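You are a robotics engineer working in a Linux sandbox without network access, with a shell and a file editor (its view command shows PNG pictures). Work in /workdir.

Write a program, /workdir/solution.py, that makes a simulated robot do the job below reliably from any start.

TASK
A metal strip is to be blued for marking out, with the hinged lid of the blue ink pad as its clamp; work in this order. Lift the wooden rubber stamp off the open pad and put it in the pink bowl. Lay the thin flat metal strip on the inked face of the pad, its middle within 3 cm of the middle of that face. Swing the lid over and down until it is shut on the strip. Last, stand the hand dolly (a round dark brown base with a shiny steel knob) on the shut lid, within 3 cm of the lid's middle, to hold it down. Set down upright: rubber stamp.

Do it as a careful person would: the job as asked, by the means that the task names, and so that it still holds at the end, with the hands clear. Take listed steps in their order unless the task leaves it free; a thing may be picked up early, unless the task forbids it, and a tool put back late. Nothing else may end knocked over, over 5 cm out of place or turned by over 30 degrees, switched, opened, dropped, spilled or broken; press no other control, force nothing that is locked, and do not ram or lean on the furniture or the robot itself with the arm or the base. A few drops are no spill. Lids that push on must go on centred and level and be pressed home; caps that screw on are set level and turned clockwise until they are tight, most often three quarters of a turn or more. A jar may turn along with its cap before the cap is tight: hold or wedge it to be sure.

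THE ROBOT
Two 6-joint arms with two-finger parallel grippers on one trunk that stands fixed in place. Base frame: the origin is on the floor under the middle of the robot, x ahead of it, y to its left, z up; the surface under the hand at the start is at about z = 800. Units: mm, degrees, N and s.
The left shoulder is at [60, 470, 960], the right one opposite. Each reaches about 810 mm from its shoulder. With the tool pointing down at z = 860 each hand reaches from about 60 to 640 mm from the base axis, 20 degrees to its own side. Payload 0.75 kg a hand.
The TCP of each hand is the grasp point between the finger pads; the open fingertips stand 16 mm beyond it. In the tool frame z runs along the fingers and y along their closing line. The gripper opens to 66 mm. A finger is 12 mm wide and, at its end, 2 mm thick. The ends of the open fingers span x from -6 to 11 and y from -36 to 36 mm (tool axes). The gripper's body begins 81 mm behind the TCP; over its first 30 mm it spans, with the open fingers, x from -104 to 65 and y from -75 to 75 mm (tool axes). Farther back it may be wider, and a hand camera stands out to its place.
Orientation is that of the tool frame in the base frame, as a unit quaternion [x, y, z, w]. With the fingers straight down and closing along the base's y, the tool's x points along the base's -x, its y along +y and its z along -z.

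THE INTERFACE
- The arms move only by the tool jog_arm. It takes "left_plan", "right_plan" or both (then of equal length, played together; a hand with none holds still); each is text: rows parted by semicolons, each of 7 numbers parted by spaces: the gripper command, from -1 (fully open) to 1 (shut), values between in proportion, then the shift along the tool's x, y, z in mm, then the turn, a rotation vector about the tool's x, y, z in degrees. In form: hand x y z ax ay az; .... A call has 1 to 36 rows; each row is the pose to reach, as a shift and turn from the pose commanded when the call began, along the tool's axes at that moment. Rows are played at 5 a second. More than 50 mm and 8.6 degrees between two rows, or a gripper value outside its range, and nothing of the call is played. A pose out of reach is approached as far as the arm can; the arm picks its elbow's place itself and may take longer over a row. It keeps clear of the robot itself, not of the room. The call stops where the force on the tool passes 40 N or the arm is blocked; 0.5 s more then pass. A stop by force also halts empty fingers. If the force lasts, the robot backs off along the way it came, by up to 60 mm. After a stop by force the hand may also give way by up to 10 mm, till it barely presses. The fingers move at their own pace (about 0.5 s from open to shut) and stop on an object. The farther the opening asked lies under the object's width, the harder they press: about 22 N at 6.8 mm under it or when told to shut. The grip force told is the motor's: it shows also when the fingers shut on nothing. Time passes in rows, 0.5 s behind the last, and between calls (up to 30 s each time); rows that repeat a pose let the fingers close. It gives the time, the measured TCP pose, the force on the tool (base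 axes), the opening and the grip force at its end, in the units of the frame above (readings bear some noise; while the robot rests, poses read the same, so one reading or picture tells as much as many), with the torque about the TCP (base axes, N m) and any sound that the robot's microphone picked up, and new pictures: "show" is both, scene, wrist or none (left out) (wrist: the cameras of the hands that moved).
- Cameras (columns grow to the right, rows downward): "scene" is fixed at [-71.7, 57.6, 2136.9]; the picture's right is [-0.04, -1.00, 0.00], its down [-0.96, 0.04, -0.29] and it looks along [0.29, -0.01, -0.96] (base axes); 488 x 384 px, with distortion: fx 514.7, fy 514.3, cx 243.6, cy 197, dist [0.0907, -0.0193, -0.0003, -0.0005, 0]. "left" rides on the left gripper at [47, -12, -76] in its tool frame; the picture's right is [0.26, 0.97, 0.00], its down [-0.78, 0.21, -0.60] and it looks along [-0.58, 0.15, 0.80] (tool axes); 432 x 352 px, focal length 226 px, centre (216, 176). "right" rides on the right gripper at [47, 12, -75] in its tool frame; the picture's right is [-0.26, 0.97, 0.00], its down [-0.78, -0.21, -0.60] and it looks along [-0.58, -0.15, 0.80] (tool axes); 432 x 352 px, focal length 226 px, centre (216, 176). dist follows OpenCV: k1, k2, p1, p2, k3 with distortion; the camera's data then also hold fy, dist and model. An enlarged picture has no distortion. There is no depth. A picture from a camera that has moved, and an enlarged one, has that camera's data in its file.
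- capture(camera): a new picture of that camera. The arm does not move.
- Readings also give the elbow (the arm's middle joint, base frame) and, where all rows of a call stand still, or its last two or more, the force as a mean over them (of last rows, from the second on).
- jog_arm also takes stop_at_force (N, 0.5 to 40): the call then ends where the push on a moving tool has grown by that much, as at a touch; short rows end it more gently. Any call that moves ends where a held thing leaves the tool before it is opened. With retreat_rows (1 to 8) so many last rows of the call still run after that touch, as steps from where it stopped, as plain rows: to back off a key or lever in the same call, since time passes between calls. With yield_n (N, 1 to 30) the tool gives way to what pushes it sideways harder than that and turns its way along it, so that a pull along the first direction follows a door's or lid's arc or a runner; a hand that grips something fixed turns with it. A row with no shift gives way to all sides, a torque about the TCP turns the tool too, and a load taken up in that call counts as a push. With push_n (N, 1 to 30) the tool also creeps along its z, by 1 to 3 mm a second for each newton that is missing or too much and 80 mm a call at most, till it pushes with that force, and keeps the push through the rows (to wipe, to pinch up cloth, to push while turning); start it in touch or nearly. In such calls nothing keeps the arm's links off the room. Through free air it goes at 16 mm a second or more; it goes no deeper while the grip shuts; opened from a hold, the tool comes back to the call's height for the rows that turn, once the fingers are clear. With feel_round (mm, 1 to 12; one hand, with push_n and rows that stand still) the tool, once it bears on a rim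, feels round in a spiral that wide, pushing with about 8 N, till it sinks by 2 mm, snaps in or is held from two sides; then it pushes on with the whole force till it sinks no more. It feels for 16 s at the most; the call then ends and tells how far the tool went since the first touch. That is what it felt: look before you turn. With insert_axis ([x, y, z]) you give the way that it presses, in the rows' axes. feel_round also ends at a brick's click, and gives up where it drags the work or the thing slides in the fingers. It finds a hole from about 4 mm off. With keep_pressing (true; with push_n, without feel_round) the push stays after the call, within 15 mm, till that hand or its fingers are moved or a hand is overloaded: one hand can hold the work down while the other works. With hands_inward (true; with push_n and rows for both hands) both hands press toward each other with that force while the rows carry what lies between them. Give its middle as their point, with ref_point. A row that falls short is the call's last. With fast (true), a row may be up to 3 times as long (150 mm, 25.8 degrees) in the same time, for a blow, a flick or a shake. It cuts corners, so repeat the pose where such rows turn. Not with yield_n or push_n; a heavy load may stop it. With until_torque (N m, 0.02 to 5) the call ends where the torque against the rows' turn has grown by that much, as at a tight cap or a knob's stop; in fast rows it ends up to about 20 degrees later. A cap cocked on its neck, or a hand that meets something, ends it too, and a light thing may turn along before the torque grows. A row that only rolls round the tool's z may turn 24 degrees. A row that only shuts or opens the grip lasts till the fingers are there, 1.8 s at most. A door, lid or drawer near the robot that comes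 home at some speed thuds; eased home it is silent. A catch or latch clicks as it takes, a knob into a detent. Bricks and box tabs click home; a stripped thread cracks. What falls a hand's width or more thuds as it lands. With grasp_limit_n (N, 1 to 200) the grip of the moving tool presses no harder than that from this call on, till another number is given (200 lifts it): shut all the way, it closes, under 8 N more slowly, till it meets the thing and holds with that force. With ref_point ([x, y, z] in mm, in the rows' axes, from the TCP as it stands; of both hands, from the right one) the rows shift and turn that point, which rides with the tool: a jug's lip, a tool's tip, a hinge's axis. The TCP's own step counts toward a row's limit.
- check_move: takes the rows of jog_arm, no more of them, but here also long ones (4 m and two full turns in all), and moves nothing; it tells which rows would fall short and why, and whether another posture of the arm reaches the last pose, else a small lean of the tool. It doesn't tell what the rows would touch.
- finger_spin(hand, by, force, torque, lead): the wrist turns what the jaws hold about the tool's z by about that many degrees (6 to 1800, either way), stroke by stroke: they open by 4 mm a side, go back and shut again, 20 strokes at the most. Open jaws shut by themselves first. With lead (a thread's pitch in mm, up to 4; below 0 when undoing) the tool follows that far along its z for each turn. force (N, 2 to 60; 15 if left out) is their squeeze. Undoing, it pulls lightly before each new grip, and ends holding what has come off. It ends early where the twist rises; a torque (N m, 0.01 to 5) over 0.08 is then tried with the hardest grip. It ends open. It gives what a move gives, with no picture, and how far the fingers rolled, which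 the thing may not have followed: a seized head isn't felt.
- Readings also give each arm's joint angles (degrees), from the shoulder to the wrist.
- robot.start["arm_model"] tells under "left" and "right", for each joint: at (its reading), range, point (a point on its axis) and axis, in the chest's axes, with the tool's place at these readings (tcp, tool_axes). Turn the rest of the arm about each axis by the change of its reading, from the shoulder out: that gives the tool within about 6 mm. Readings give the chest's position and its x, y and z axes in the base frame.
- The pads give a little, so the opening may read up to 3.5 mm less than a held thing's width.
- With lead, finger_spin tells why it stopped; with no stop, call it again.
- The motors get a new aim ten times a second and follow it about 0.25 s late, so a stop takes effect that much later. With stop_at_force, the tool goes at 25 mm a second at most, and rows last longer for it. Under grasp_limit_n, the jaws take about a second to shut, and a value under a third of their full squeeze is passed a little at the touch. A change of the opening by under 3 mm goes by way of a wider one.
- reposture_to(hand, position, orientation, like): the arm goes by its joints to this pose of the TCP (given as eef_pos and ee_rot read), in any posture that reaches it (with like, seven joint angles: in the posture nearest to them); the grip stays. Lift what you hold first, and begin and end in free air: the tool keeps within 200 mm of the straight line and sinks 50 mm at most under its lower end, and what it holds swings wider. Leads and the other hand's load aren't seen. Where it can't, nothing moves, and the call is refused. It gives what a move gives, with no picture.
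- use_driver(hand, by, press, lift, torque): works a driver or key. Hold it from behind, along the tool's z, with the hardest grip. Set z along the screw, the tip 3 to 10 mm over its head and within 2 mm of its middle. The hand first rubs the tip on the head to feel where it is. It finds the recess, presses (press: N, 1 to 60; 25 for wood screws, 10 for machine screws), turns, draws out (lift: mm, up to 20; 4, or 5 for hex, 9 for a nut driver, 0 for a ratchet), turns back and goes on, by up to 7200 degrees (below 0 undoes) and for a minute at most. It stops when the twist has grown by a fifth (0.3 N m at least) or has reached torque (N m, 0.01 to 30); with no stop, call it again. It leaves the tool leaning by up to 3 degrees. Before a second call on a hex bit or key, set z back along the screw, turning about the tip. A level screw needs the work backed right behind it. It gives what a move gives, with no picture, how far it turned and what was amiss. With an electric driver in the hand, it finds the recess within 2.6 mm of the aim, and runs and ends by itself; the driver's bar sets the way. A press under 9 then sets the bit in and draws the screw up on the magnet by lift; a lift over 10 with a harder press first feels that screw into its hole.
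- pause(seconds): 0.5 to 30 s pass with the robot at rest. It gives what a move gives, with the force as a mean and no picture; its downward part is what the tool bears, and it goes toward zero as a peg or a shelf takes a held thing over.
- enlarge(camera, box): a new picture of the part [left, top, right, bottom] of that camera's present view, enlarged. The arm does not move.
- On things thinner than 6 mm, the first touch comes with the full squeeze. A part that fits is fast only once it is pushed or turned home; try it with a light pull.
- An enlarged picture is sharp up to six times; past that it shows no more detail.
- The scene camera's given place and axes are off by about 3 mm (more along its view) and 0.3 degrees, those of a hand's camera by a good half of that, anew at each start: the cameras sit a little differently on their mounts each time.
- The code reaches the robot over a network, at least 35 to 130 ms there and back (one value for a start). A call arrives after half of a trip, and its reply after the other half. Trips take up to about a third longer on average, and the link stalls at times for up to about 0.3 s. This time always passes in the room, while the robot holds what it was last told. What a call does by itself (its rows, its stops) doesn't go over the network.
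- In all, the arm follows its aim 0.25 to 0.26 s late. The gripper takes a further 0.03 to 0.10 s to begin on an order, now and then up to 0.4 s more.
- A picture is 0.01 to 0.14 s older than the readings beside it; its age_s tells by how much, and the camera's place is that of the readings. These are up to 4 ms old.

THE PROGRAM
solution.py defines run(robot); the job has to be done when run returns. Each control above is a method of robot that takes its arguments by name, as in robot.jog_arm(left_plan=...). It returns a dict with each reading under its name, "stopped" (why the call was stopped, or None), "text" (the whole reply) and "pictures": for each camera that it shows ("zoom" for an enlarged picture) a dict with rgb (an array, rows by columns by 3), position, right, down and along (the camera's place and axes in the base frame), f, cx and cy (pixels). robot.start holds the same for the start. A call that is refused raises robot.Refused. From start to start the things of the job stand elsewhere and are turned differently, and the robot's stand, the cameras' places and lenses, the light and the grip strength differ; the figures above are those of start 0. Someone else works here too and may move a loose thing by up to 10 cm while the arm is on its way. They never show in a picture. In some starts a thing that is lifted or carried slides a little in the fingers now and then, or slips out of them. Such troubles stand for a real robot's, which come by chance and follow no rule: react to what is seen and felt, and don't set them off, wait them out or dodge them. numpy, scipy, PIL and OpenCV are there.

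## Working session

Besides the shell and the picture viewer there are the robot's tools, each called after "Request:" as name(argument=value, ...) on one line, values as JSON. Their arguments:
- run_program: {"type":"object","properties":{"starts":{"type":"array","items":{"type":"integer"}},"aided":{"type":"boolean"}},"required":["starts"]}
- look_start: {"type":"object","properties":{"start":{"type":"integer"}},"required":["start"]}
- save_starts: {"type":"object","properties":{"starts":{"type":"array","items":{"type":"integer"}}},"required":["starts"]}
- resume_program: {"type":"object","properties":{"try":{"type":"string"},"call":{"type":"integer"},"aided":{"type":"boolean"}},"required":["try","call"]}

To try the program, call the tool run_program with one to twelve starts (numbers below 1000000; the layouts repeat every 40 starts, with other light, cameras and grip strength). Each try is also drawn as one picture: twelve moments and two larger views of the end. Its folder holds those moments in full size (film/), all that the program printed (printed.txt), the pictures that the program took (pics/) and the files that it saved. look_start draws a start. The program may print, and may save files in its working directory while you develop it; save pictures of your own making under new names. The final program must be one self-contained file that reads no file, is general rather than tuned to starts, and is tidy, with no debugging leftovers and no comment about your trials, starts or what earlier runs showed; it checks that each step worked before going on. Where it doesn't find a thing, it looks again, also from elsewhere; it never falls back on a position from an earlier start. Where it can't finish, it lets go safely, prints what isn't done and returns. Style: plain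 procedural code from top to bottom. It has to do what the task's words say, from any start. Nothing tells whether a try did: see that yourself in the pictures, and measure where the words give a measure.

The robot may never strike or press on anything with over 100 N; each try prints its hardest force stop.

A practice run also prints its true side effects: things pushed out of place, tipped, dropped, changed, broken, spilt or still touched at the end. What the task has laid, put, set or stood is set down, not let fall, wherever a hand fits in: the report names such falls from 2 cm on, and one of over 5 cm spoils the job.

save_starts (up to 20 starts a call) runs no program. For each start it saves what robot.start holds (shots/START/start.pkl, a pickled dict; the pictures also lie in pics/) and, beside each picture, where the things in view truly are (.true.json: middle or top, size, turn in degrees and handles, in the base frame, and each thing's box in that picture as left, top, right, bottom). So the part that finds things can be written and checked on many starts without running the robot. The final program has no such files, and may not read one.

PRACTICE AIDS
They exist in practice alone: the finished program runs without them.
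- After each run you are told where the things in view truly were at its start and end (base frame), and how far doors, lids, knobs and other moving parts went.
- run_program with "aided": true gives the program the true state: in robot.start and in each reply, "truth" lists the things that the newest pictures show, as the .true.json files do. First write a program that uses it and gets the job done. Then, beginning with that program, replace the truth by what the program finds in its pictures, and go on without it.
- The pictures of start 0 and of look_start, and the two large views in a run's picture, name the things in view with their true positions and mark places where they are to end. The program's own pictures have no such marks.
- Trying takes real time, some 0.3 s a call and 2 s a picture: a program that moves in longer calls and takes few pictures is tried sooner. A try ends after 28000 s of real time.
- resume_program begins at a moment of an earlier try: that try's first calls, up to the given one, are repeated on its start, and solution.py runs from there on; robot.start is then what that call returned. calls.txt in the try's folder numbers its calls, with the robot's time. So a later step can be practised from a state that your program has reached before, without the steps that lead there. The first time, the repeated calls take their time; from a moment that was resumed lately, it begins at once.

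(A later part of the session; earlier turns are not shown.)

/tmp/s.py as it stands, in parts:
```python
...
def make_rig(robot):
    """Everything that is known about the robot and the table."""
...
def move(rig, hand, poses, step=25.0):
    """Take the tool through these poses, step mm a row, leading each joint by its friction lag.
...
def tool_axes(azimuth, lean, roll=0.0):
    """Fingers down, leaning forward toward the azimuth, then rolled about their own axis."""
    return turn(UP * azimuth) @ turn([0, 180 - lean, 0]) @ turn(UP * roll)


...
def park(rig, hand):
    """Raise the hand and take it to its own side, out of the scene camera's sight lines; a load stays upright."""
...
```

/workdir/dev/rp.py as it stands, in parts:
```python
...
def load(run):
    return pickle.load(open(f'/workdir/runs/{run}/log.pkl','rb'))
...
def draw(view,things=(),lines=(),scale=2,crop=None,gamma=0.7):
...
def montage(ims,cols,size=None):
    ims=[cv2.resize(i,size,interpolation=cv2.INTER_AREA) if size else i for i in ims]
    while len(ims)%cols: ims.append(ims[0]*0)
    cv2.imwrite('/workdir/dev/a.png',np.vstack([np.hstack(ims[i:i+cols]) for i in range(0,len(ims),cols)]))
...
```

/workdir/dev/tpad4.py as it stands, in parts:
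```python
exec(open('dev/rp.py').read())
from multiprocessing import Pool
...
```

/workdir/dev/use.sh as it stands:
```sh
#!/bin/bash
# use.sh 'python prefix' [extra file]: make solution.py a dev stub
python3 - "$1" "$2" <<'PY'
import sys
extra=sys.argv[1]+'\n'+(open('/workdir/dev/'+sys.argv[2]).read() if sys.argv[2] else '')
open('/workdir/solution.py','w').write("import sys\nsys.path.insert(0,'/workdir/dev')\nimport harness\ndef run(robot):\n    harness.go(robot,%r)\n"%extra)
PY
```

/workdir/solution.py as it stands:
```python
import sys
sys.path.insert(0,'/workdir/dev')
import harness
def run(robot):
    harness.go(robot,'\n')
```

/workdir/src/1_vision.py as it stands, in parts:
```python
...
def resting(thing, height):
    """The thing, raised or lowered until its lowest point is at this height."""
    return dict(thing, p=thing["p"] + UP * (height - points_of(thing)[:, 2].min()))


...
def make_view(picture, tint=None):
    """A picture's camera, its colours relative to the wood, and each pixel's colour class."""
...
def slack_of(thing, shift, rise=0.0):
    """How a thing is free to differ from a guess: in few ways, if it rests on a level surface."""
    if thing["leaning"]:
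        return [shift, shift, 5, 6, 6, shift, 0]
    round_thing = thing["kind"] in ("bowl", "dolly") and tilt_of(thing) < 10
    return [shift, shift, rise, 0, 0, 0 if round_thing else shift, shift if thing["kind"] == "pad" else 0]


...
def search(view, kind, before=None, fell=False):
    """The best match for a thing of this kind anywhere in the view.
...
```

```bash
cd /workdir && sed -n '/STEP strip 1/,/STEP lid 1/p;/STEP dolly/,$p' runs/046_start235/debug.txt | grep -v locate | cut -c1-170; echo;  sed -n '/STEP strip 1/,/STEP lid 1/p' runs/046_start246/debug.txt | grep -v locate | cut -c1-170
```

```text
STEP strip 1 clock 41.2
pick strip left 53.0 z [ 40.7  -0.1 -91.4] 50.0 66.0 [547.3  48.3 813. ]
  sight strip [-0.5  0.2  0.4] [ 0.  -0.   0.2] 1.0
  sight strip [-0.   0.2 -0.1] [-0.  -0.  -0.2] 1.0
  miss [-1.   0.8 -0.6]
  width 0.0 25.1
  scene pad [547.3  48.4 800. ] -0.0 119.46 1.0
  scene bowl [ 663.9 -149.5  800. ] 0.0 0.0 0.94
  scene stamp [ 666.2 -151.8  804. ] 161.1 0.0 0.99
  scene strip [629.8 210.  800. ] -0.2 0.0 1.0
  scene dolly [ 450.5 -151.8  800. ] -0.0 0.0 1.0
STEP strip 2 clock 65.1
pick strip left 55.8 z [ -0.2 -58.8 -80.9] 16.0 42.0 [547.3  48.4 813. ]
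  sight strip [-0.1  0.7  0.3] [ 0.  -0.   0.6] 1.0
  sight strip [ 0.1 -0.1 -0.2] [ 0.   0.  -0.1] 0.97
  miss [ 0.1 -0.4  0.6]
  width 14.8 33.4
  hold [ 7.   0.5 19.6] [ 0.1 -0.7  0.4] 0.89 14.8
  hold [ 7.1 -0.1 19.1] [-0.1  0.9 -0.5] 0.92 14.8
  sight pad [ 0.6 -1.2 -1.5] [0.  0.  0.4] 0.92 119.46 119.56
  touch True [-0.6 -2.4  2.1] tilt 0.2
  scene pad [545.   48.6 800. ] -0.8 121.82 1.0
  scene bowl [ 663.9 -149.5  800. ] 0.0 0.0 0.94
  scene stamp [ 666.1 -151.9  804. ] -18.8 0.0 0.99
  scene strip [542.9  45.2 813. ] 26.8 0.0 1.0
  scene dolly [ 450.5 -151.8  800. ] -0.0 0.0 1.0
STEP lid 1 clock 103.7
STEP dolly 1 clock 164.8
pick dolly right 57.0 z [ 35.6  59.6 -71.9] 36.0 62.0 [540.2  50.7 819. ]
  sight dolly [ 0.5  0.4 -0.4] [-0.  0.  0.] 0.74
  sight dolly [-0.4 -0.3  0.4] [-0. -0.  0.] 0.54
  miss [-1.6  1.3  0.4]
  width 35.0 31.9
  hold [1.7 0.4 4. ] [-0.8  1.5  2.3] 0.54 35.0
  hold [1.9 0.6 3.5] [-1.   0.7  1.3] 0.45 35.0
  sight pad [-2.3 -0.7 -0.1] [-0.  0.  0.] 0.32 0.0 0.0
  sight pad [0.2 0.4 0.1] [ 0.  -0.   0.1] 0.42 0.0 0.0
  scene pad [540.3  50.7 800. ] -0.2 0.0 1.0
  scene bowl [ 664.  -149.4  800. ] 0.0 0.0 0.94
  scene stamp [ 666.1 -152.   804. ] 161.2 0.0 0.99
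  hold [ 4.1 -0.1  2.2] [-0.8 -1.3  0.1] 0.48 35.0
  hold [1.6 0.1 3.8] [-1.5  1.6  1.4] 0.46 35.0
  sight pad [-2.3 -0.6 -0.1] [-0.   0.   0.1] 0.29 0.0 0.02
  sight pad [0.  0.3 0.1] [ 0. -0.  0.] 0.46 0.0 0.0
!! 156 heard: thud
  touch True [-2.2  1.5 -0.9] tilt 0.3
  scene pad [540.2  50.5 800. ] -0.2 0.0 1.0
  scene bowl [ 664.  -149.5  800. ] 0.0 0.0 0.94
  scene stamp [ 666.1 -152.   804. ] 161.1 0.0 0.99
  scene dolly [536.8  53.4 819. ] -0.0 0.0 0.99

STEP strip 1 clock 92.0
pick strip left 39.8 z [  0.1 -46.9 -88.3] 16.0 42.0 [631.7 148.  813. ]
  sight strip [-0.1  0.9  0.9] [-0.  -0.   0.2] 1.0
  sight strip [ 0.1 -0.4 -0.4] [ 0.   0.  -0.2] 1.0
  miss [ 0.1  1.5 -0.6]
  width 0.0 14.2
  scene pad [631.7 148.  800. ] 0.2 119.75 1.0
  scene bowl [595.4 -75.3 800. ] -0.0 0.0 1.0
  scene stamp [593.5 -75.6 804. ] 137.1 0.0 1.0
  scene strip [625.6 285.1 800. ] -0.7 0.0 1.0
  scene dolly [476.1 137.6 800. ] -0.0 0.0 1.0
STEP strip 2 clock 119.9
pick strip left 52.1 z [ 40.7  -0.5 -91.4] 50.0 66.0 [631.7 148.  813. ]
  sight strip [-0.8 -0.1  0.9] [ 0.  -0.   0.1] 1.0
  sight strip [-0.1  0.2 -0.2] [-0. -0. -0.] 1.0
  miss [-1.   1.3 -1.7]
  width 49.0 19.5
  hold [10.2 -1.5 17.5] [-0.2 -0.3 -0.1] 0.97 49.0
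  hold [ 9.3 -1.2 17.3] [ 1.  -1.3  0.6] 0.95 49.0
  sight pad [-0.6  0.8 -0.4] [0.  0.  0.2] 0.92 119.75 122.86
  touch True [-0.1 -1.   1. ] tilt 0.6
  scene pad [630.6 148.8 800. ] -0.1 120.68 1.0
  scene bowl [595.4 -75.3 800. ] -0.0 0.0 1.0
  scene stamp [593.5 -75.6 804. ] 137.1 0.0 0.99
  scene strip [629.3 147.5 813. ] -29.9 0.0 1.0
  scene dolly [476.1 137.6 800. ] -0.0 0.0 1.0
STEP lid 1 clock 156.5
```

```bash
cd /workdir && cat > dev/x_flip.py <<'E'
_run=run
def run(robot):
    rig=make_rig(robot)
    print(np.array(robot.start['arm_model']['left']['range']))
    for hand in HANDS:
        side=1 if hand=='left' else -1
        a=np.array(robot.start[hand+'_joint angles']); print(hand,a)
        R=tool_axes(-20*side,80); p=np.array([560,330*side,1150.])
        move(rig,hand,[(p,R)],35); print('moved',rig['now'][hand+'_joint angles'])
        like=np.array(rig['now'][hand+'_joint angles']); like[4]+=180*(-1 if like[4]>0 else 1); like[5]*=-1; like[6]+=180*(-1 if like[6]>0 else 1)
        try:
            rig['now']=robot.reposture_to(hand=hand,position=p.tolist(),orientation=Rotation.from_matrix(R).as_quat().tolist(),like=like.tolist())
            print('flipped',rig['now'][hand+'_joint angles'])
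        except robot.Refused as e: print('refused',e)
        park(rig,hand); print('parked',rig['now'][hand+'_joint angles'],rig['now'][hand+'_eef_pos'],rig['now']['text'][-300:])
E
dev/use.sh "" x_flip.py
```

```text
(no output)
```

Request:
run_program(starts=[246], aided=true)

```text
start 246: the program ran to its end; ended at 25 s after 7 calls; force stops 0; side effects: none; picture: runs/047_start246/film.png
truly, at the start (base frame, mm): rubber stamp middle [624.0, 150.0, 851.0], turned -90.0 degrees; pink bowl top [595.0, -77.0, 804.0], turned -78.0 degrees; aluminium offcut middle [623.0, 285.0, 801.0], turned -90.0 degrees; ink pad middle [634.0, 150.0, 806.0], turned -90.0 degrees; ink pad lid middle [695.0, 150.0, 841.0], turned to 120.6 degrees (shut 0.0, open 170.0); hand dolly middle [478.0, 138.0, 831.0], turned 27.0 degrees; pink bowl middle [595.0, -77.0, 828.0], turned -78.0 degrees
truly, at the end (base frame, mm): rubber stamp middle [624.0, 150.0, 851.0], turned -90.0 degrees; pink bowl top [595.0, -77.0, 804.0], turned -78.0 degrees; aluminium offcut middle [623.0, 285.0, 801.0], turned -90.0 degrees; ink pad middle [634.0, 150.0, 806.0], turned -90.0 degrees; ink pad lid middle [695.0, 150.0, 841.0], turned to 120.6 degrees (shut 0.0, open 170.0); hand dolly middle [478.0, 138.0, 831.0], turned 27.0 degrees
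truly, parts that move: ink pad lid turns from 0 (shut) to 170 (open) degrees: 120.6 at the start, 120.6 to 120.6 on the way, 120.6 at the end
```

```bash
cd /workdir && cat runs/047*/debug.txt | cut -c1-250
```

```text
[[-175.  175.]
 [-104.   70.]
 [   0.    0.]
 [   2.  178.]
 [-175.  175.]
 [-105.  126.]
 [-175.  175.]]
left [ 48.8  -4.7   0.   78.1   0.1 107.1  48.8]
!! 1 left hand out of reach, approached as far as the arm can: row 16 (row 16: the arm can't take that pose from this posture; short by 5.0 mm and 1.0 degrees)
moved [15.5, -7.8, 0.0, 110.2, 37.6, 5.7, -37.8]
flipped [13.1, -4.8, 0.0, 110.4, -54.8, -8.2, 53.3]
!! 3 left hand out of reach, approached as far as the arm can: row 9 (row 9: joint 6 at its end (1 is at the shoulder); short by 20.0 mm and 5.0 degrees)
parked [0.4, -31.4, 0.0, 123.3, -0.3, 88.6, 0.4] [252.7, 469.5, 1037.0] _force: [-0.9, -2.9, -0.9]
right_moment: [0.09, -0.15, 0.0]
right_width: 65.9
right_gripper_force: 0.0
right_joint angles: [61.7, 24.9, 0.0, 58.5, 0.1, 97.3, 61.6]
right_elbow: [145.8, -311.0, 1207.1]
chest position: [-0.1, -0.1, 960.0]
chest axes: [[1.0, 0.0, 0.0], [0.0, 1.0, 0.0], [0.0, 0.0, 1.0]]
right [61.7 24.9  0.  58.8  0.1 97.1 61.6]
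!! 5 right hand out of reach, approached as far as the arm can: row 16 (row 16: the arm can't take that pose from this posture; short by 5.0 mm and 1.0 degrees)
moved [18.5, -6.8, 0.0, 111.0, -6.6, 2.5, 7.6]
flipped [13.1, -4.8, 0.0, 110.9, 126.1, 8.4, -127.7]
parked [0.2, -32.4, 0.0, 122.8, 0.2, 88.6, 0.1] [253.2, -468.8, 1043.1] _width: 65.9
right_gripper_force: 0.0
right_joint angles: [0.2, -32.4, 0.0, 122.8, 0.2, 88.6, 0.1]
right_elbow: [-50.0, -470.0, 1244.9]
right joints allow a turn about the tool's z of: [170.0, -170.0]
chest position: [-0.1, -0.1, 960.0]
chest axes: [[1.0, 0.0, 0.0], [0.0, 1.0, 0.0], [0.0, 0.0, 1.0]]
```

```bash
cd /workdir && python dev/build.py && cp solution.py dev/final_v3.py && rm -rf dev/src_v6 && cp -r src dev/src_v6 && wc solution.py && grep -n "note(\|TRUTH\|open(\|print(" solution.py
```

```text
undefined set()
1469 lines
 1468  9145 70330 solution.py
1462:            print("A call was refused:", refusal)
1468:        print("Not done:", STEPS[step])
```

Request:
run_program(starts=[252,253,254,255,256,257,258,259,260,261,262,263])

```text
start 252: the program ran to its end; ended at 211 s after 156 calls; force stops 0; side effects: none; picture: runs/048_start252/film.png
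truly, at the start (base frame, mm): rubber stamp middle [390.0, 136.0, 851.0], turned -90.0 degrees; pink bowl top [531.0, -100.0, 804.0], turned 18.0 degrees; aluminium offcut middle [326.0, 308.0, 801.0], turned -90.0 degrees; ink pad middle [400.0, 136.0, 806.0], turned -90.0 degrees; ink pad lid middle [461.0, 136.0, 841.0], turned to 120.6 degrees (shut 0.0, open 170.0); hand dolly middle [269.0, 8.0, 831.0], turned -83.0 degrees; pink bowl middle [531.0, -100.0, 828.0], turned 18.0 degrees; wood chip middle [550.0, 306.0, 802.0], turned -90.0 degrees
truly, at the end (base frame, mm): rubber stamp middle [532.0, -96.0, 842.0], turned -114.0 degrees; ink pad middle [401.0, 138.0, 806.0], turned -90.0 degrees; ink pad lid middle [400.0, 138.0, 817.0], turned to 0.6 degrees (shut 0.0, open 170.0); hand dolly middle [399.0, 138.0, 850.0], turned -82.0 degrees; wood chip middle [550.0, 306.0, 802.0], turned -90.0 degrees
truly, parts that move: ink pad lid turns from 0 (shut) to 170 (open) degrees: 120.6 at the start, 0.5 to 121.7 on the way, 0.6 at the end

start 253: the program ran to its end; ended at 174 s after 134 calls; force stops 0; side effects: none; picture: runs/048_start253/film.png
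truly, at the start (base frame, mm): rubber stamp middle [372.0, 0.0, 851.0], turned -90.0 degrees; pink bowl top [596.0, -157.0, 804.0], turned -63.0 degrees; aluminium offcut middle [467.0, 265.0, 801.0], turned -90.0 degrees; ink pad middle [382.0, 0.0, 806.0], turned -90.0 degrees; ink pad lid middle [443.0, 0.0, 841.0], turned to 120.6 degrees (shut 0.0, open 170.0); hand dolly middle [271.0, -149.0, 831.0], turned -163.0 degrees; wood chip middle [532.0, 170.0, 802.0], turned -90.0 degrees; pink bowl middle [596.0, -157.0, 828.0], turned -63.0 degrees
truly, at the end (base frame, mm): rubber stamp middle [596.0, -156.0, 842.0], turned -113.0 degrees; pink bowl top [598.0, -156.0, 804.0], turned -62.0 degrees; aluminium offcut middle [382.0, -1.0, 814.0], turned -54.0 degrees; ink pad middle [382.0, 0.0, 806.0], turned -90.0 degrees; ink pad lid middle [381.0, 0.0, 817.0], turned to 0.6 degrees (shut 0.0, open 170.0); hand dolly middle [383.0, -3.0, 850.0], turned -164.0 degrees
truly, parts that move: ink pad lid turns from 0 (shut) to 170 (open) degrees: 120.6 at the start, 0.6 to 121.7 on the way, 0.6 at the end

start 254: the program ran to its end; ended at 177 s after 133 calls; force stops 0; side effects: none; picture: runs/048_start254/film.png
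truly, at the start (base frame, mm): rubber stamp middle [409.0, 0.0, 851.0], turned -90.0 degrees; pink bowl top [527.0, -230.0, 804.0], turned 167.0 degrees; aluminium offcut middle [522.0, 121.0, 801.0], turned -90.0 degrees; ink pad middle [419.0, 0.0, 806.0], turned -90.0 degrees; ink pad lid middle [480.0, 0.0, 841.0], turned to 120.6 degrees (shut 0.0, open 170.0); hand dolly middle [296.0, -159.0, 831.0], turned 2.0 degrees; wood chip middle [569.0, 170.0, 802.0], turned -90.0 degrees; pink bowl middle [527.0, -230.0, 828.0], turned 167.0 degrees
truly, at the end (base frame, mm): rubber stamp middle [525.0, -227.0, 842.0], turned -115.0 degrees; pink bowl top [528.0, -230.0, 804.0], turned 167.0 degrees; ink pad middle [416.0, 0.0, 806.0], turned -90.0 degrees; ink pad lid middle [415.0, 0.0, 817.0], turned to 0.7 degrees (shut 0.0, open 170.0); hand dolly middle [419.0, 1.0, 850.0], turned 2.0 degrees; pink bowl middle [528.0, -230.0, 828.0], turned 167.0 degrees
truly, parts that move: ink pad lid turns from 0 (shut) to 170 (open) degrees: 120.6 at the start, 0.2 to 121 on the way, 0.7 at the end

start 255: the program ran to its end; ended at 181 s after 137 calls; force stops 0; side effects: none; picture: runs/048_start255/film.png
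truly, at the start (base frame, mm): rubber stamp middle [490.0, 100.0, 851.0], turned -90.0 degrees; pink bowl top [617.0, -125.0, 804.0], turned -131.0 degrees; aluminium offcut middle [398.0, 138.0, 801.0], turned -90.0 degrees; ink pad middle [500.0, 100.0, 806.0], turned -90.0 degrees; ink pad lid middle [561.0, 100.0, 841.0], turned to 120.6 degrees (shut 0.0, open 170.0); hand dolly middle [411.0, -5.0, 831.0], turned -95.0 degrees; wood chip middle [650.0, 270.0, 802.0], turned -90.0 degrees; pink bowl middle [617.0, -125.0, 828.0], turned -131.0 degrees
truly, at the end (base frame, mm): rubber stamp middle [616.0, -125.0, 842.0], turned -133.0 degrees; ink pad middle [500.0, 101.0, 806.0], turned -90.0 degrees; ink pad lid middle [499.0, 101.0, 817.0], turned to 0.7 degrees (shut 0.0, open 170.0); hand dolly middle [502.0, 102.0, 850.0], turned -81.0 degrees
truly, parts that move: ink pad lid turns from 0 (shut) to 170 (open) degrees: 120.6 at the start, 0.2 to 120.9 on the way, 0.7 at the end

start 256: the program ran to its end; ended at 174 s after 132 calls; force stops 0; side effects: none; picture: runs/048_start256/film.png
truly, at the start (base frame, mm): rubber stamp middle [398.0, 50.0, 851.0], turned -90.0 degrees; pink bowl top [586.0, -59.0, 804.0], turned -62.0 degrees; aluminium offcut middle [310.0, 132.0, 801.0], turned -90.0 degrees; ink pad middle [408.0, 50.0, 806.0], turned -90.0 degrees; ink pad lid middle [469.0, 50.0, 841.0], turned to 120.6 degrees (shut 0.0, open 170.0); hand dolly middle [350.0, -98.0, 831.0], turned 12.0 degrees; pink bowl middle [586.0, -59.0, 828.0], turned -62.0 degrees; wood chip middle [558.0, 220.0, 802.0], turned -90.0 degrees
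truly, at the end (base frame, mm): rubber stamp middle [585.0, -58.0, 842.0], turned -110.0 degrees; pink bowl top [587.0, -59.0, 804.0], turned -62.0 degrees; ink pad middle [408.0, 49.0, 806.0], turned -90.0 degrees; ink pad lid middle [407.0, 49.0, 816.0], turned to 0.6 degrees (shut 0.0, open 170.0); hand dolly middle [402.0, 48.0, 850.0], turned 17.0 degrees
truly, parts that move: ink pad lid turns from 0 (shut) to 170 (open) degrees: 120.6 at the start, 0.6 to 120.8 on the way, 0.6 at the end

start 257: the program ran to its end; ended at 205 s after 154 calls; force stops 0; side effects: none; picture: runs/048_start257/film.png
truly, at the start (base frame, mm): rubber stamp middle [390.0, 110.0, 851.0], turned -90.0 degrees; pink bowl top [558.0, -135.0, 804.0], turned -40.0 degrees; aluminium offcut middle [403.0, 348.0, 801.0], turned -90.0 degrees; ink pad middle [400.0, 110.0, 806.0], turned -90.0 degrees; ink pad lid middle [461.0, 110.0, 841.0], turned to 120.6 degrees (shut 0.0, open 170.0); hand dolly middle [280.0, 86.0, 831.0], turned 71.0 degrees; wood chip middle [550.0, 280.0, 802.0], turned -90.0 degrees; pink bowl middle [558.0, -135.0, 828.0], turned -40.0 degrees
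truly, at the end (base frame, mm): rubber stamp middle [558.0, -132.0, 842.0], turned -116.0 degrees; ink pad middle [402.0, 111.0, 806.0], turned -90.0 degrees; ink pad lid middle [401.0, 111.0, 817.0], turned to 0.6 degrees (shut 0.0, open 170.0); hand dolly middle [403.0, 111.0, 850.0], turned 86.0 degrees; wood chip middle [550.0, 280.0, 802.0], turned -90.0 degrees; large loaf tin set middle [645.0, -500.0, 855.0], turned -90.0 degrees
truly, parts that move: ink pad lid turns from 0 (shut) to 170 (open) degrees: 120.6 at the start, 0.2 to 122 on the way, 0.6 at the end

start 258: the program ran to its end; ended at 172 s after 129 calls; force stops 0; side effects: none; picture: runs/048_start258/film.png
truly, at the start (base frame, mm): rubber stamp middle [548.0, 50.0, 851.0], turned -90.0 degrees; pink bowl top [644.0, -189.0, 804.0], turned 10.0 degrees; aluminium offcut middle [490.0, 71.0, 801.0], turned -90.0 degrees; ink pad middle [558.0, 50.0, 806.0], turned -90.0 degrees; ink pad lid middle [619.0, 50.0, 841.0], turned to 120.6 degrees (shut 0.0, open 170.0); hand dolly middle [363.0, -1.0, 831.0], turned -176.0 degrees; pink bowl middle [644.0, -189.0, 828.0], turned 10.0 degrees
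truly, at the end (base frame, mm): rubber stamp middle [646.0, -190.0, 842.0], turned -129.0 degrees; ink pad middle [554.0, 50.0, 806.0], turned -90.0 degrees; ink pad lid middle [554.0, 50.0, 817.0], turned to 0.6 degrees (shut 0.0, open 170.0); hand dolly middle [552.0, 48.0, 850.0], turned -159.0 degrees
truly, parts that move: ink pad lid turns from 0 (shut) to 170 (open) degrees: 120.6 at the start, 0.3 to 120.8 on the way, 0.6 at the end

start 259: the program ran to its end; ended at 178 s after 128 calls; force stops 0; side effects: none; picture: runs/048_start259/film.png
truly, at the start (base frame, mm): rubber stamp middle [280.0, 0.0, 851.0], turned -90.0 degrees; pink bowl top [494.0, -168.0, 804.0], turned 150.0 degrees; aluminium offcut middle [300.0, 189.0, 801.0], turned -90.0 degrees; ink pad middle [290.0, 0.0, 806.0], turned -90.0 degrees; ink pad lid middle [351.0, 0.0, 841.0], turned to 120.6 degrees (shut 0.0, open 170.0); hand dolly middle [273.0, -259.0, 831.0], turned 45.0 degrees; wood chip middle [440.0, 170.0, 802.0], turned -90.0 degrees; pink bowl middle [494.0, -168.0, 828.0], turned 150.0 degrees
truly, at the end (base frame, mm): rubber stamp middle [496.0, -167.0, 842.0], turned -119.0 degrees; pink bowl top [495.0, -167.0, 804.0], turned 150.0 degrees; ink pad middle [292.0, 2.0, 806.0], turned -90.0 degrees; ink pad lid middle [292.0, 2.0, 817.0], turned to 0.6 degrees (shut 0.0, open 170.0); hand dolly middle [294.0, 3.0, 850.0], turned 64.0 degrees; wood chip middle [440.0, 170.0, 802.0], turned -90.0 degrees; large loaf tin set middle [645.0, -550.0, 855.0], turned -90.0 degrees; pink bowl middle [495.0, -167.0, 828.0], turned 150.0 degrees
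truly, parts that move: ink pad lid turns from 0 (shut) to 170 (open) degrees: 120.6 at the start, 0.2 to 122.5 on the way, 0.6 at the end

start 260: the program ran to its end; ended at 175 s after 140 calls; force stops 0; side effects: none; picture: runs/048_start260/film.png
truly, at the start (base frame, mm): rubber stamp middle [390.0, 184.0, 851.0], turned -90.0 degrees; pink bowl top [586.0, 24.0, 804.0], turned -169.0 degrees; aluminium offcut middle [249.0, 318.0, 801.0], turned -90.0 degrees; ink pad middle [400.0, 184.0, 806.0], turned -90.0 degrees; ink pad lid middle [461.0, 184.0, 841.0], turned to 120.6 degrees (shut 0.0, open 170.0); hand dolly middle [315.0, 80.0, 831.0], turned 0.0 degrees; large loaf tin set middle [645.0, -500.0, 855.0], turned -90.0 degrees; wood chip middle [550.0, 354.0, 802.0], turned -90.0 degrees
truly, at the end (base frame, mm): rubber stamp middle [588.0, 24.0, 842.0], turned -72.0 degrees; ink pad middle [398.0, 183.0, 806.0], turned -89.0 degrees; ink pad lid middle [397.0, 183.0, 817.0], turned to 0.7 degrees (shut 0.0, open 170.0); hand dolly middle [401.0, 184.0, 850.0], turned 16.0 degrees; wood chip middle [550.0, 354.0, 802.0], turned -90.0 degrees; large loaf tin set middle [645.0, -500.0, 855.0], turned -90.0 degrees
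truly, parts that move: ink pad lid turns from 0 (shut) to 170 (open) degrees: 120.6 at the start, 0.2 to 122.3 on the way, 0.7 at the end

start 261: the program ran to its end; ended at 203 s after 152 calls; force stops 0; side effects: none; picture: runs/048_start261/film.png
truly, at the start (base frame, mm): rubber stamp middle [440.0, 117.0, 851.0], turned -90.0 degrees; pink bowl top [628.0, -69.0, 804.0], turned 31.0 degrees; aluminium offcut middle [436.0, 296.0, 801.0], turned -90.0 degrees; ink pad middle [450.0, 117.0, 806.0], turned -90.0 degrees; ink pad lid middle [511.0, 117.0, 841.0], turned to 120.6 degrees (shut 0.0, open 170.0); hand dolly middle [368.0, -157.0, 831.0], turned -102.0 degrees; pink bowl middle [628.0, -69.0, 828.0], turned 31.0 degrees
truly, at the end (base frame, mm): rubber stamp middle [629.0, -67.0, 842.0], turned -113.0 degrees; ink pad middle [450.0, 118.0, 806.0], turned -90.0 degrees; ink pad lid middle [450.0, 118.0, 817.0], turned to 0.6 degrees (shut 0.0, open 170.0); hand dolly middle [442.0, 118.0, 850.0], turned -62.0 degrees
truly, parts that move: ink pad lid turns from 0 (shut) to 170 (open) degrees: 120.6 at the start, 0.2 to 121.7 on the way, 0.6 at the end

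start 262: the program ran to its end; ended at 199 s after 150 calls; force stops 0; side effects: none; picture: runs/048_start262/film.png
truly, at the start (base frame, mm): rubber stamp middle [479.0, -50.0, 851.0], turned -90.0 degrees; pink bowl top [655.0, -196.0, 804.0], turned -149.0 degrees; aluminium offcut middle [441.0, 109.0, 801.0], turned -90.0 degrees; ink pad middle [489.0, -50.0, 806.0], turned -90.0 degrees; ink pad lid middle [550.0, -50.0, 841.0], turned to 120.6 degrees (shut 0.0, open 170.0); hand dolly middle [343.0, -186.0, 831.0], turned 34.0 degrees; pink bowl middle [655.0, -196.0, 828.0], turned -149.0 degrees
truly, at the end (base frame, mm): rubber stamp middle [658.0, -195.0, 842.0], turned -111.0 degrees; aluminium offcut middle [489.0, -54.0, 814.0], turned -51.0 degrees; ink pad middle [488.0, -50.0, 806.0], turned -90.0 degrees; ink pad lid middle [487.0, -50.0, 817.0], turned to 0.7 degrees (shut 0.0, open 170.0); hand dolly middle [492.0, -50.0, 850.0], turned 33.0 degrees
truly, parts that move: ink pad lid turns from 0 (shut) to 170 (open) degrees: 120.6 at the start, 0.2 to 120.9 on the way, 0.7 at the end

start 263: the program ran to its end; ended at 201 s after 144 calls; force stops 0; side effects: none; picture: runs/048_start263/film.png
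truly, at the start (base frame, mm): rubber stamp middle [474.0, 50.0, 851.0], turned -90.0 degrees; pink bowl top [670.0, -169.0, 804.0], turned 107.0 degrees; aluminium offcut middle [555.0, 231.0, 801.0], turned -90.0 degrees; ink pad middle [484.0, 50.0, 806.0], turned -90.0 degrees; ink pad lid middle [545.0, 50.0, 841.0], turned to 120.6 degrees (shut 0.0, open 170.0); hand dolly middle [358.0, -161.0, 831.0], turned -118.0 degrees; wood chip middle [634.0, 220.0, 802.0], turned -90.0 degrees
truly, at the end (base frame, mm): rubber stamp middle [674.0, -167.0, 842.0], turned -117.0 degrees; pink bowl top [671.0, -169.0, 804.0], turned 107.0 degrees; ink pad middle [486.0, 51.0, 806.0], turned -90.0 degrees; ink pad lid middle [485.0, 51.0, 816.0], turned to 0.5 degrees (shut 0.0, open 170.0); hand dolly middle [485.0, 51.0, 850.0], turned -94.0 degrees
truly, parts that move: ink pad lid turns from 0 (shut) to 170 (open) degrees: 120.6 at the start, 0.3 to 122.1 on the way, 0.5 at the end
```

```bash
cd /workdir && cat > dev/chk.py <<'E'
# last open-lid close view of each run, and the last one, cropped at the pad
exec(open('dev/rp.py').read())
from multiprocessing import Pool
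def pic(f):
    j=json.load(open(f[:-4]+'.json')); j['rgb']=cv2.imread(f)[:,:,::-1].copy(); return j
def one(d):
    fs=sorted(glob.glob(d+'/pics/*.png')); pairs=[(a,b) for a,b in zip(fs,fs[1:]) if 'scene' in a and 'zoom' in b]
    first=search(make_view(pic(pairs[0][0])),'pad'); out=None
    for a,b in pairs[::-1]:
        w=make_view(pic(a)); z=make_view(pic(b),w['tint']); t=search(w,'pad',first); t=fit(z,t,slack_of(t,10))
        if t['lid']>70 and t['match']>0.8:
            s=search(z,'strip'); s=fit(z,resting(s,813),slack_of(s,10))
            im=draw(z,scale=1,crop=(t['p']+UP*13,170,170),gamma=0.8); cv2.putText(im,d[-3:],(3,14),0,0.5,(255,255,255),1)
            return d,round(t['lid']),((s['p']-t['p'])@t['R'])[:2],round(s['match'],2),im
D=sorted(sum((glob.glob(f'runs/{a}_*') for a in sys.argv[1:]),[]))
with Pool(2) as p: R=p.map(one,D)
for r in R: print(*r[:4], '|', open(r[0]+'/printed.txt').read().strip()[:200])
montage([r[4] for r in R],6)
E
python dev/chk.py 048; head -5 runs/048_start252/calls.txt | cut -c1-200
```

```text
runs/048_start252 87 [-0.6 -1.4] 1.0 | 
runs/048_start253 88 [ 0.  -1.3] 1.0 | 
runs/048_start254 87 [ 2.2 -1.4] 0.98 | 
runs/048_start255 88 [-0.4 -1.7] 1.0 | 
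runs/048_start256 86 [-2.4 -1.8] 1.0 | 
runs/048_start257 121 [-5.4  1.7] 1.0 | 
runs/048_start258 86 [ 2.9 -1.4] 1.0 | 
runs/048_start259 90 [-2.2 -2.9] 1.0 | 
runs/048_start260 87 [0.  0.2] 1.0 | 
runs/048_start261 90 [-0.3 -2.9] 1.0 | 
runs/048_start262 89 [ 0.8 -4.3] 0.99 | 
runs/048_start263 86 [-7.1 -2.8] 1.0 | 
1 2.4 s jog_arm
2 5.8 s jog_arm
3 5.8 s capture
4 7.0 s enlarge
5 7.2 s enlarge
```

View /workdir/dev/a.png

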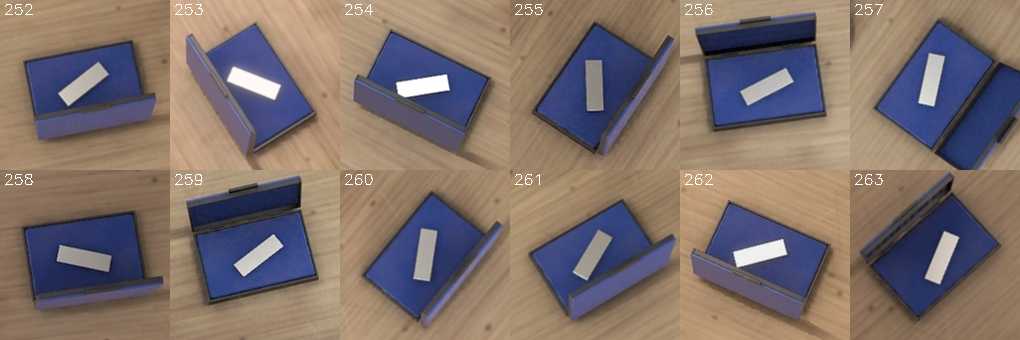

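Request:
run_program(starts=[264,265,266,267,268,269,270,271,272,273,274,275])

```text
start 264: the program ran to its end; ended at 263 s after 195 calls; force stops 3, the hardest at 40 N; side effects: none; picture: runs/049_start264/film.png
truly, at the start (base frame, mm): rubber stamp middle [328.0, 50.0, 851.0], turned -90.0 degrees; pink bowl top [542.0, -162.0, 804.0], turned -36.0 degrees; aluminium offcut middle [355.0, 267.0, 801.0], turned -90.0 degrees; ink pad middle [338.0, 50.0, 806.0], turned -90.0 degrees; ink pad lid middle [399.0, 50.0, 841.0], turned to 120.6 degrees (shut 0.0, open 170.0); hand dolly middle [272.0, -195.0, 831.0], turned -111.0 degrees; pink bowl middle [542.0, -162.0, 828.0], turned -36.0 degrees; wood chip middle [488.0, 220.0, 802.0], turned -90.0 degrees
truly, at the end (base frame, mm): rubber stamp middle [543.0, -157.0, 842.0], turned -119.0 degrees; pink bowl top [544.0, -161.0, 804.0], turned -36.0 degrees; ink pad middle [339.0, 51.0, 806.0], turned -90.0 degrees; ink pad lid middle [338.0, 51.0, 817.0], turned to 0.6 degrees (shut 0.0, open 170.0); hand dolly middle [337.0, 54.0, 850.0], turned -102.0 degrees; wood chip middle [488.0, 220.0, 802.0], turned -90.0 degrees; large loaf tin set middle [645.0, -500.0, 855.0], turned -90.0 degrees
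truly, parts that move: ink pad lid turns from 0 (shut) to 170 (open) degrees: 120.6 at the start, 0.4 to 122.5 on the way, 0.6 at the end

start 265: the program ran to its end; ended at 198 s after 143 calls; force stops 0; side effects: none; picture: runs/049_start265/film.png
truly, at the start (base frame, mm): rubber stamp middle [337.0, 100.0, 851.0], turned -90.0 degrees; pink bowl top [516.0, -59.0, 804.0], turned 17.0 degrees; aluminium offcut middle [309.0, 302.0, 801.0], turned -90.0 degrees; ink pad middle [347.0, 100.0, 806.0], turned -90.0 degrees; ink pad lid middle [408.0, 100.0, 841.0], turned to 120.6 degrees (shut 0.0, open 170.0); hand dolly middle [312.0, -77.0, 831.0], turned -52.0 degrees; pink bowl middle [516.0, -59.0, 828.0], turned 17.0 degrees; wood chip middle [497.0, 270.0, 802.0], turned -90.0 degrees
truly, at the end (base frame, mm): rubber stamp middle [514.0, -61.0, 842.0], turned -110.0 degrees; pink bowl top [517.0, -59.0, 804.0], turned 17.0 degrees; ink pad middle [350.0, 98.0, 806.0], turned -89.0 degrees; ink pad lid middle [349.0, 98.0, 816.0], turned to 0.5 degrees (shut 0.0, open 170.0); hand dolly middle [348.0, 95.0, 850.0], turned 3.0 degrees; wood chip middle [497.0, 270.0, 802.0], turned -90.0 degrees
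truly, parts that move: ink pad lid turns from 0 (shut) to 170 (open) degrees: 120.6 at the start, 0.5 to 122.1 on the way, 0.5 at the end

start 266: the program ran to its end; ended at 197 s after 142 calls; force stops 0; side effects: none; picture: runs/049_start266/film.png
truly, at the start (base frame, mm): rubber stamp middle [560.0, -50.0, 851.0], turned -90.0 degrees; pink bowl top [704.0, -230.0, 804.0], turned 177.0 degrees; aluminium offcut middle [650.0, 178.0, 801.0], turned -90.0 degrees; ink pad middle [570.0, -50.0, 806.0], turned -90.0 degrees; ink pad lid middle [631.0, -50.0, 841.0], turned to 120.6 degrees (shut 0.0, open 170.0); hand dolly middle [433.0, -293.0, 831.0], turned -139.0 degrees; pink bowl middle [704.0, -230.0, 828.0], turned 177.0 degrees
truly, at the end (base frame, mm): rubber stamp middle [707.0, -231.0, 842.0], turned -111.0 degrees; pink bowl top [705.0, -230.0, 804.0], turned 177.0 degrees; aluminium offcut middle [567.0, -51.0, 814.0], turned -138.0 degrees; ink pad middle [569.0, -50.0, 806.0], turned -92.0 degrees; ink pad lid middle [568.0, -50.0, 817.0], turned to 0.6 degrees (shut 0.0, open 170.0); hand dolly middle [564.0, -51.0, 850.0], turned -124.0 degrees
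truly, parts that move: ink pad lid turns from 0 (shut) to 170 (open) degrees: 120.6 at the start, 0.3 to 121.4 on the way, 0.6 at the end

start 267: the program ran to its end; ended at 313 s after 211 calls; force stops 0; side effects: none; picture: runs/049_start267/film.png
truly, at the start (base frame, mm): rubber stamp middle [277.0, 0.0, 851.0], turned -90.0 degrees; pink bowl top [474.0, -180.0, 804.0], turned 45.0 degrees; aluminium offcut middle [209.0, 268.0, 801.0], turned -90.0 degrees; ink pad middle [287.0, 0.0, 806.0], turned -90.0 degrees; ink pad lid middle [348.0, 0.0, 841.0], turned to 120.6 degrees (shut 0.0, open 170.0); hand dolly middle [220.0, -221.0, 831.0], turned -27.0 degrees; wood chip middle [437.0, 170.0, 802.0], turned -90.0 degrees; pink bowl middle [474.0, -180.0, 828.0], turned 45.0 degrees
truly, at the end (base frame, mm): rubber stamp middle [478.0, -179.0, 842.0], turned -119.0 degrees; pink bowl top [475.0, -180.0, 804.0], turned 45.0 degrees; ink pad middle [286.0, -1.0, 806.0], turned -90.0 degrees; ink pad lid middle [285.0, -1.0, 817.0], turned to 0.6 degrees (shut 0.0, open 170.0); hand dolly middle [288.0, 0.0, 850.0], turned -20.0 degrees; wood chip middle [437.0, 170.0, 802.0], turned -90.0 degrees; pink bowl middle [475.0, -180.0, 828.0], turned 45.0 degrees
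truly, parts that move: ink pad lid turns from 0 (shut) to 170 (open) degrees: 120.6 at the start, 0.3 to 121.8 on the way, 0.6 at the end

start 268: the program ran to its end; ended at 169 s after 126 calls; force stops 0; side effects: none; picture: runs/049_start268/film.png
truly, at the start (base frame, mm): rubber stamp middle [440.0, 144.0, 851.0], turned -90.0 degrees; pink bowl top [598.0, -147.0, 804.0], turned -116.0 degrees; aluminium offcut middle [453.0, 280.0, 801.0], turned -90.0 degrees; ink pad middle [450.0, 144.0, 806.0], turned -90.0 degrees; ink pad lid middle [511.0, 144.0, 841.0], turned to 120.6 degrees (shut 0.0, open 170.0); hand dolly middle [273.0, -66.0, 831.0], turned 100.0 degrees; wood chip middle [600.0, 314.0, 802.0], turned -90.0 degrees; pink bowl middle [598.0, -147.0, 828.0], turned -116.0 degrees
truly, at the end (base frame, mm): rubber stamp middle [600.0, -146.0, 842.0], turned -137.0 degrees; pink bowl top [599.0, -146.0, 804.0], turned -115.0 degrees; ink pad middle [451.0, 146.0, 806.0], turned -91.0 degrees; ink pad lid middle [450.0, 146.0, 817.0], turned to 0.7 degrees (shut 0.0, open 170.0); hand dolly middle [454.0, 145.0, 850.0], turned 129.0 degrees
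truly, parts that move: ink pad lid turns from 0 (shut) to 170 (open) degrees: 120.6 at the start, 0.3 to 121.3 on the way, 0.7 at the end

start 269: the program ran to its end; ended at 167 s after 124 calls; force stops 0; side effects: none; picture: runs/049_start269/film.png
truly, at the start (base frame, mm): rubber stamp middle [406.0, 50.0, 851.0], turned -90.0 degrees; pink bowl top [578.0, -119.0, 804.0], turned 175.0 degrees; aluminium offcut middle [387.0, 187.0, 801.0], turned -90.0 degrees; ink pad middle [416.0, 50.0, 806.0], turned -90.0 degrees; ink pad lid middle [477.0, 50.0, 841.0], turned to 120.6 degrees (shut 0.0, open 170.0); hand dolly middle [391.0, -68.0, 831.0], turned -58.0 degrees; wood chip middle [566.0, 220.0, 802.0], turned -90.0 degrees; pink bowl middle [578.0, -119.0, 828.0], turned 175.0 degrees
truly, at the end (base frame, mm): rubber stamp middle [576.0, -117.0, 842.0], turned -111.0 degrees; ink pad middle [415.0, 54.0, 806.0], turned -90.0 degrees; ink pad lid middle [415.0, 54.0, 817.0], turned to 0.6 degrees (shut 0.0, open 170.0); hand dolly middle [414.0, 53.0, 850.0], turned -50.0 degrees
truly, parts that move: ink pad lid turns from 0 (shut) to 170 (open) degrees: 120.6 at the start, 0.3 to 122.4 on the way, 0.6 at the end

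start 270: the program ran to its end; ended at 168 s after 129 calls; force stops 0; side effects: none; picture: runs/049_start270/film.png
truly, at the start (base frame, mm): rubber stamp middle [326.0, 0.0, 851.0], turned -90.0 degrees; pink bowl top [551.0, -207.0, 804.0], turned -38.0 degrees; aluminium offcut middle [357.0, 292.0, 801.0], turned -90.0 degrees; ink pad middle [336.0, 0.0, 806.0], turned -90.0 degrees; ink pad lid middle [397.0, 0.0, 841.0], turned to 120.6 degrees (shut 0.0, open 170.0); hand dolly middle [275.0, -223.0, 831.0], turned 6.0 degrees; wood chip middle [486.0, 170.0, 802.0], turned -90.0 degrees; pink bowl middle [551.0, -207.0, 828.0], turned -38.0 degrees
truly, at the end (base frame, mm): rubber stamp middle [551.0, -208.0, 842.0], turned -122.0 degrees; pink bowl top [550.0, -208.0, 804.0], turned -38.0 degrees; aluminium offcut middle [332.0, -1.0, 814.0], turned -59.0 degrees; ink pad middle [336.0, 0.0, 806.0], turned -89.0 degrees; ink pad lid middle [335.0, 0.0, 817.0], turned to 0.6 degrees (shut 0.0, open 170.0); hand dolly middle [336.0, 2.0, 850.0], turned 16.0 degrees; pink bowl middle [550.0, -208.0, 828.0], turned -38.0 degrees
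truly, parts that move: ink pad lid turns from 0 (shut) to 170 (open) degrees: 120.6 at the start, 0.2 to 121.2 on the way, 0.6 at the end

start 271: the program ran to its end; ended at 179 s after 134 calls; force stops 0; side effects: none; picture: runs/049_start271/film.png
truly, at the start (base frame, mm): rubber stamp middle [402.0, 100.0, 851.0], turned -90.0 degrees; pink bowl top [577.0, -52.0, 804.0], turned 39.0 degrees; aluminium offcut middle [298.0, 215.0, 801.0], turned -90.0 degrees; ink pad middle [412.0, 100.0, 806.0], turned -90.0 degrees; ink pad lid middle [473.0, 100.0, 841.0], turned to 120.6 degrees (shut 0.0, open 170.0); hand dolly middle [289.0, -100.0, 831.0], turned 127.0 degrees; pink bowl middle [577.0, -52.0, 828.0], turned 39.0 degrees; wood chip middle [562.0, 270.0, 802.0], turned -90.0 degrees
truly, at the end (base frame, mm): rubber stamp middle [577.0, -52.0, 842.0], turned -112.0 degrees; ink pad middle [409.0, 99.0, 806.0], turned -89.0 degrees; ink pad lid middle [408.0, 99.0, 817.0], turned to 0.6 degrees (shut 0.0, open 170.0); hand dolly middle [409.0, 96.0, 850.0], turned 149.0 degrees; wood chip middle [562.0, 270.0, 802.0], turned -90.0 degrees
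truly, parts that move: ink pad lid turns from 0 (shut) to 170 (open) degrees: 120.6 at the start, 0.4 to 123.2 on the way, 0.6 at the end

start 272: the program ran to its end; ended at 185 s after 140 calls; force stops 0; side effects: none; picture: runs/049_start272/film.png
truly, at the start (base frame, mm): rubber stamp middle [390.0, 12.0, 851.0], turned -90.0 degrees; pink bowl top [582.0, -150.0, 804.0], turned 148.0 degrees; aluminium offcut middle [509.0, 151.0, 801.0], turned -90.0 degrees; ink pad middle [400.0, 12.0, 806.0], turned -90.0 degrees; ink pad lid middle [461.0, 12.0, 841.0], turned to 120.6 degrees (shut 0.0, open 170.0); hand dolly middle [390.0, -124.0, 831.0], turned 180.0 degrees; wood chip middle [550.0, 182.0, 802.0], turned -90.0 degrees; pink bowl middle [582.0, -150.0, 828.0], turned 148.0 degrees
truly, at the end (base frame, mm): rubber stamp middle [577.0, -147.0, 842.0], turned -109.0 degrees; pink bowl top [582.0, -150.0, 804.0], turned 148.0 degrees; ink pad middle [398.0, 12.0, 806.0], turned -90.0 degrees; ink pad lid middle [397.0, 12.0, 817.0], turned to 0.7 degrees (shut 0.0, open 170.0); hand dolly middle [401.0, 12.0, 850.0], turned -172.0 degrees; large loaf tin set middle [645.0, -500.0, 855.0], turned -90.0 degrees
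truly, parts that move: ink pad lid turns from 0 (shut) to 170 (open) degrees: 120.6 at the start, 0.3 to 120.8 on the way, 0.7 at the end

start 273: the program ran to its end; ended at 214 s after 143 calls; force stops 0; side effects: none; picture: runs/049_start273/film.png
truly, at the start (base frame, mm): rubber stamp middle [282.0, 0.0, 851.0], turned -90.0 degrees; pink bowl top [372.0, -190.0, 804.0], turned -90.0 degrees; aluminium offcut middle [360.0, 144.0, 801.0], turned -90.0 degrees; ink pad middle [292.0, 0.0, 806.0], turned -90.0 degrees; ink pad lid middle [353.0, 0.0, 841.0], turned to 120.6 degrees (shut 0.0, open 170.0); hand dolly middle [239.0, -119.0, 831.0], turned 74.0 degrees; pink bowl middle [372.0, -190.0, 828.0], turned -90.0 degrees; wood chip middle [442.0, 170.0, 802.0], turned -90.0 degrees
truly, at the end (base frame, mm): rubber stamp middle [372.0, -187.0, 842.0], turned -113.0 degrees; ink pad middle [287.0, 0.0, 806.0], turned -90.0 degrees; ink pad lid middle [286.0, 0.0, 817.0], turned to 0.7 degrees (shut 0.0, open 170.0); hand dolly middle [288.0, 3.0, 850.0], turned 75.0 degrees; pink bowl middle [372.0, -190.0, 828.0], turned -90.0 degrees; wood chip middle [442.0, 170.0, 802.0], turned -90.0 degrees
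truly, parts that move: ink pad lid turns from 0 (shut) to 170 (open) degrees: 120.6 at the start, 0.3 to 123.7 on the way, 0.7 at the end

start 274: the program ran to its end; ended at 304 s after 225 calls; force stops 0; side effects: none; picture: runs/049_start274/film.png
truly, at the start (base frame, mm): rubber stamp middle [493.0, -50.0, 851.0], turned -90.0 degrees; pink bowl top [670.0, -187.0, 804.0], turned 6.0 degrees; aluminium offcut middle [568.0, 21.0, 801.0], turned -90.0 degrees; ink pad middle [503.0, -50.0, 806.0], turned -90.0 degrees; ink pad lid middle [564.0, -50.0, 841.0], turned to 120.6 degrees (shut 0.0, open 170.0); hand dolly middle [312.0, -236.0, 831.0], turned -142.0 degrees; pink bowl middle [670.0, -187.0, 828.0], turned 6.0 degrees
truly, at the end (base frame, mm): rubber stamp middle [670.0, -184.0, 842.0], turned -111.0 degrees; pink bowl top [671.0, -187.0, 804.0], turned 6.0 degrees; aluminium offcut middle [498.0, -53.0, 814.0], turned -68.0 degrees; ink pad middle [502.0, -51.0, 806.0], turned -90.0 degrees; ink pad lid middle [501.0, -51.0, 817.0], turned to 0.6 degrees (shut 0.0, open 170.0); hand dolly middle [501.0, -48.0, 850.0], turned -143.0 degrees
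truly, parts that move: ink pad lid turns from 0 (shut) to 170 (open) degrees: 120.6 at the start, 0.4 to 122.5 on the way, 0.6 at the end

start 275: the program ran to its end; ended at 173 s after 133 calls; force stops 0; side effects: none; picture: runs/049_start275/film.png
truly, at the start (base frame, mm): rubber stamp middle [530.0, 50.0, 851.0], turned -90.0 degrees; pink bowl top [656.0, -150.0, 804.0], turned -132.0 degrees; aluminium offcut middle [623.0, 212.0, 801.0], turned -90.0 degrees; ink pad middle [540.0, 50.0, 806.0], turned -90.0 degrees; ink pad lid middle [601.0, 50.0, 841.0], turned to 120.6 degrees (shut 0.0, open 170.0); hand dolly middle [443.0, -151.0, 831.0], turned -119.0 degrees; pink bowl middle [656.0, -150.0, 828.0], turned -132.0 degrees
truly, at the end (base frame, mm): rubber stamp middle [658.0, -150.0, 842.0], turned -112.0 degrees; ink pad middle [540.0, 53.0, 806.0], turned -90.0 degrees; ink pad lid middle [539.0, 53.0, 817.0], turned to 0.6 degrees (shut 0.0, open 170.0); hand dolly middle [538.0, 55.0, 850.0], turned -89.0 degrees; large loaf tin set middle [645.0, -500.0, 855.0], turned -90.0 degrees
truly, parts that move: ink pad lid turns from 0 (shut) to 170 (open) degrees: 120.6 at the start, 0.5 to 121.9 on the way, 0.6 at the end
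```

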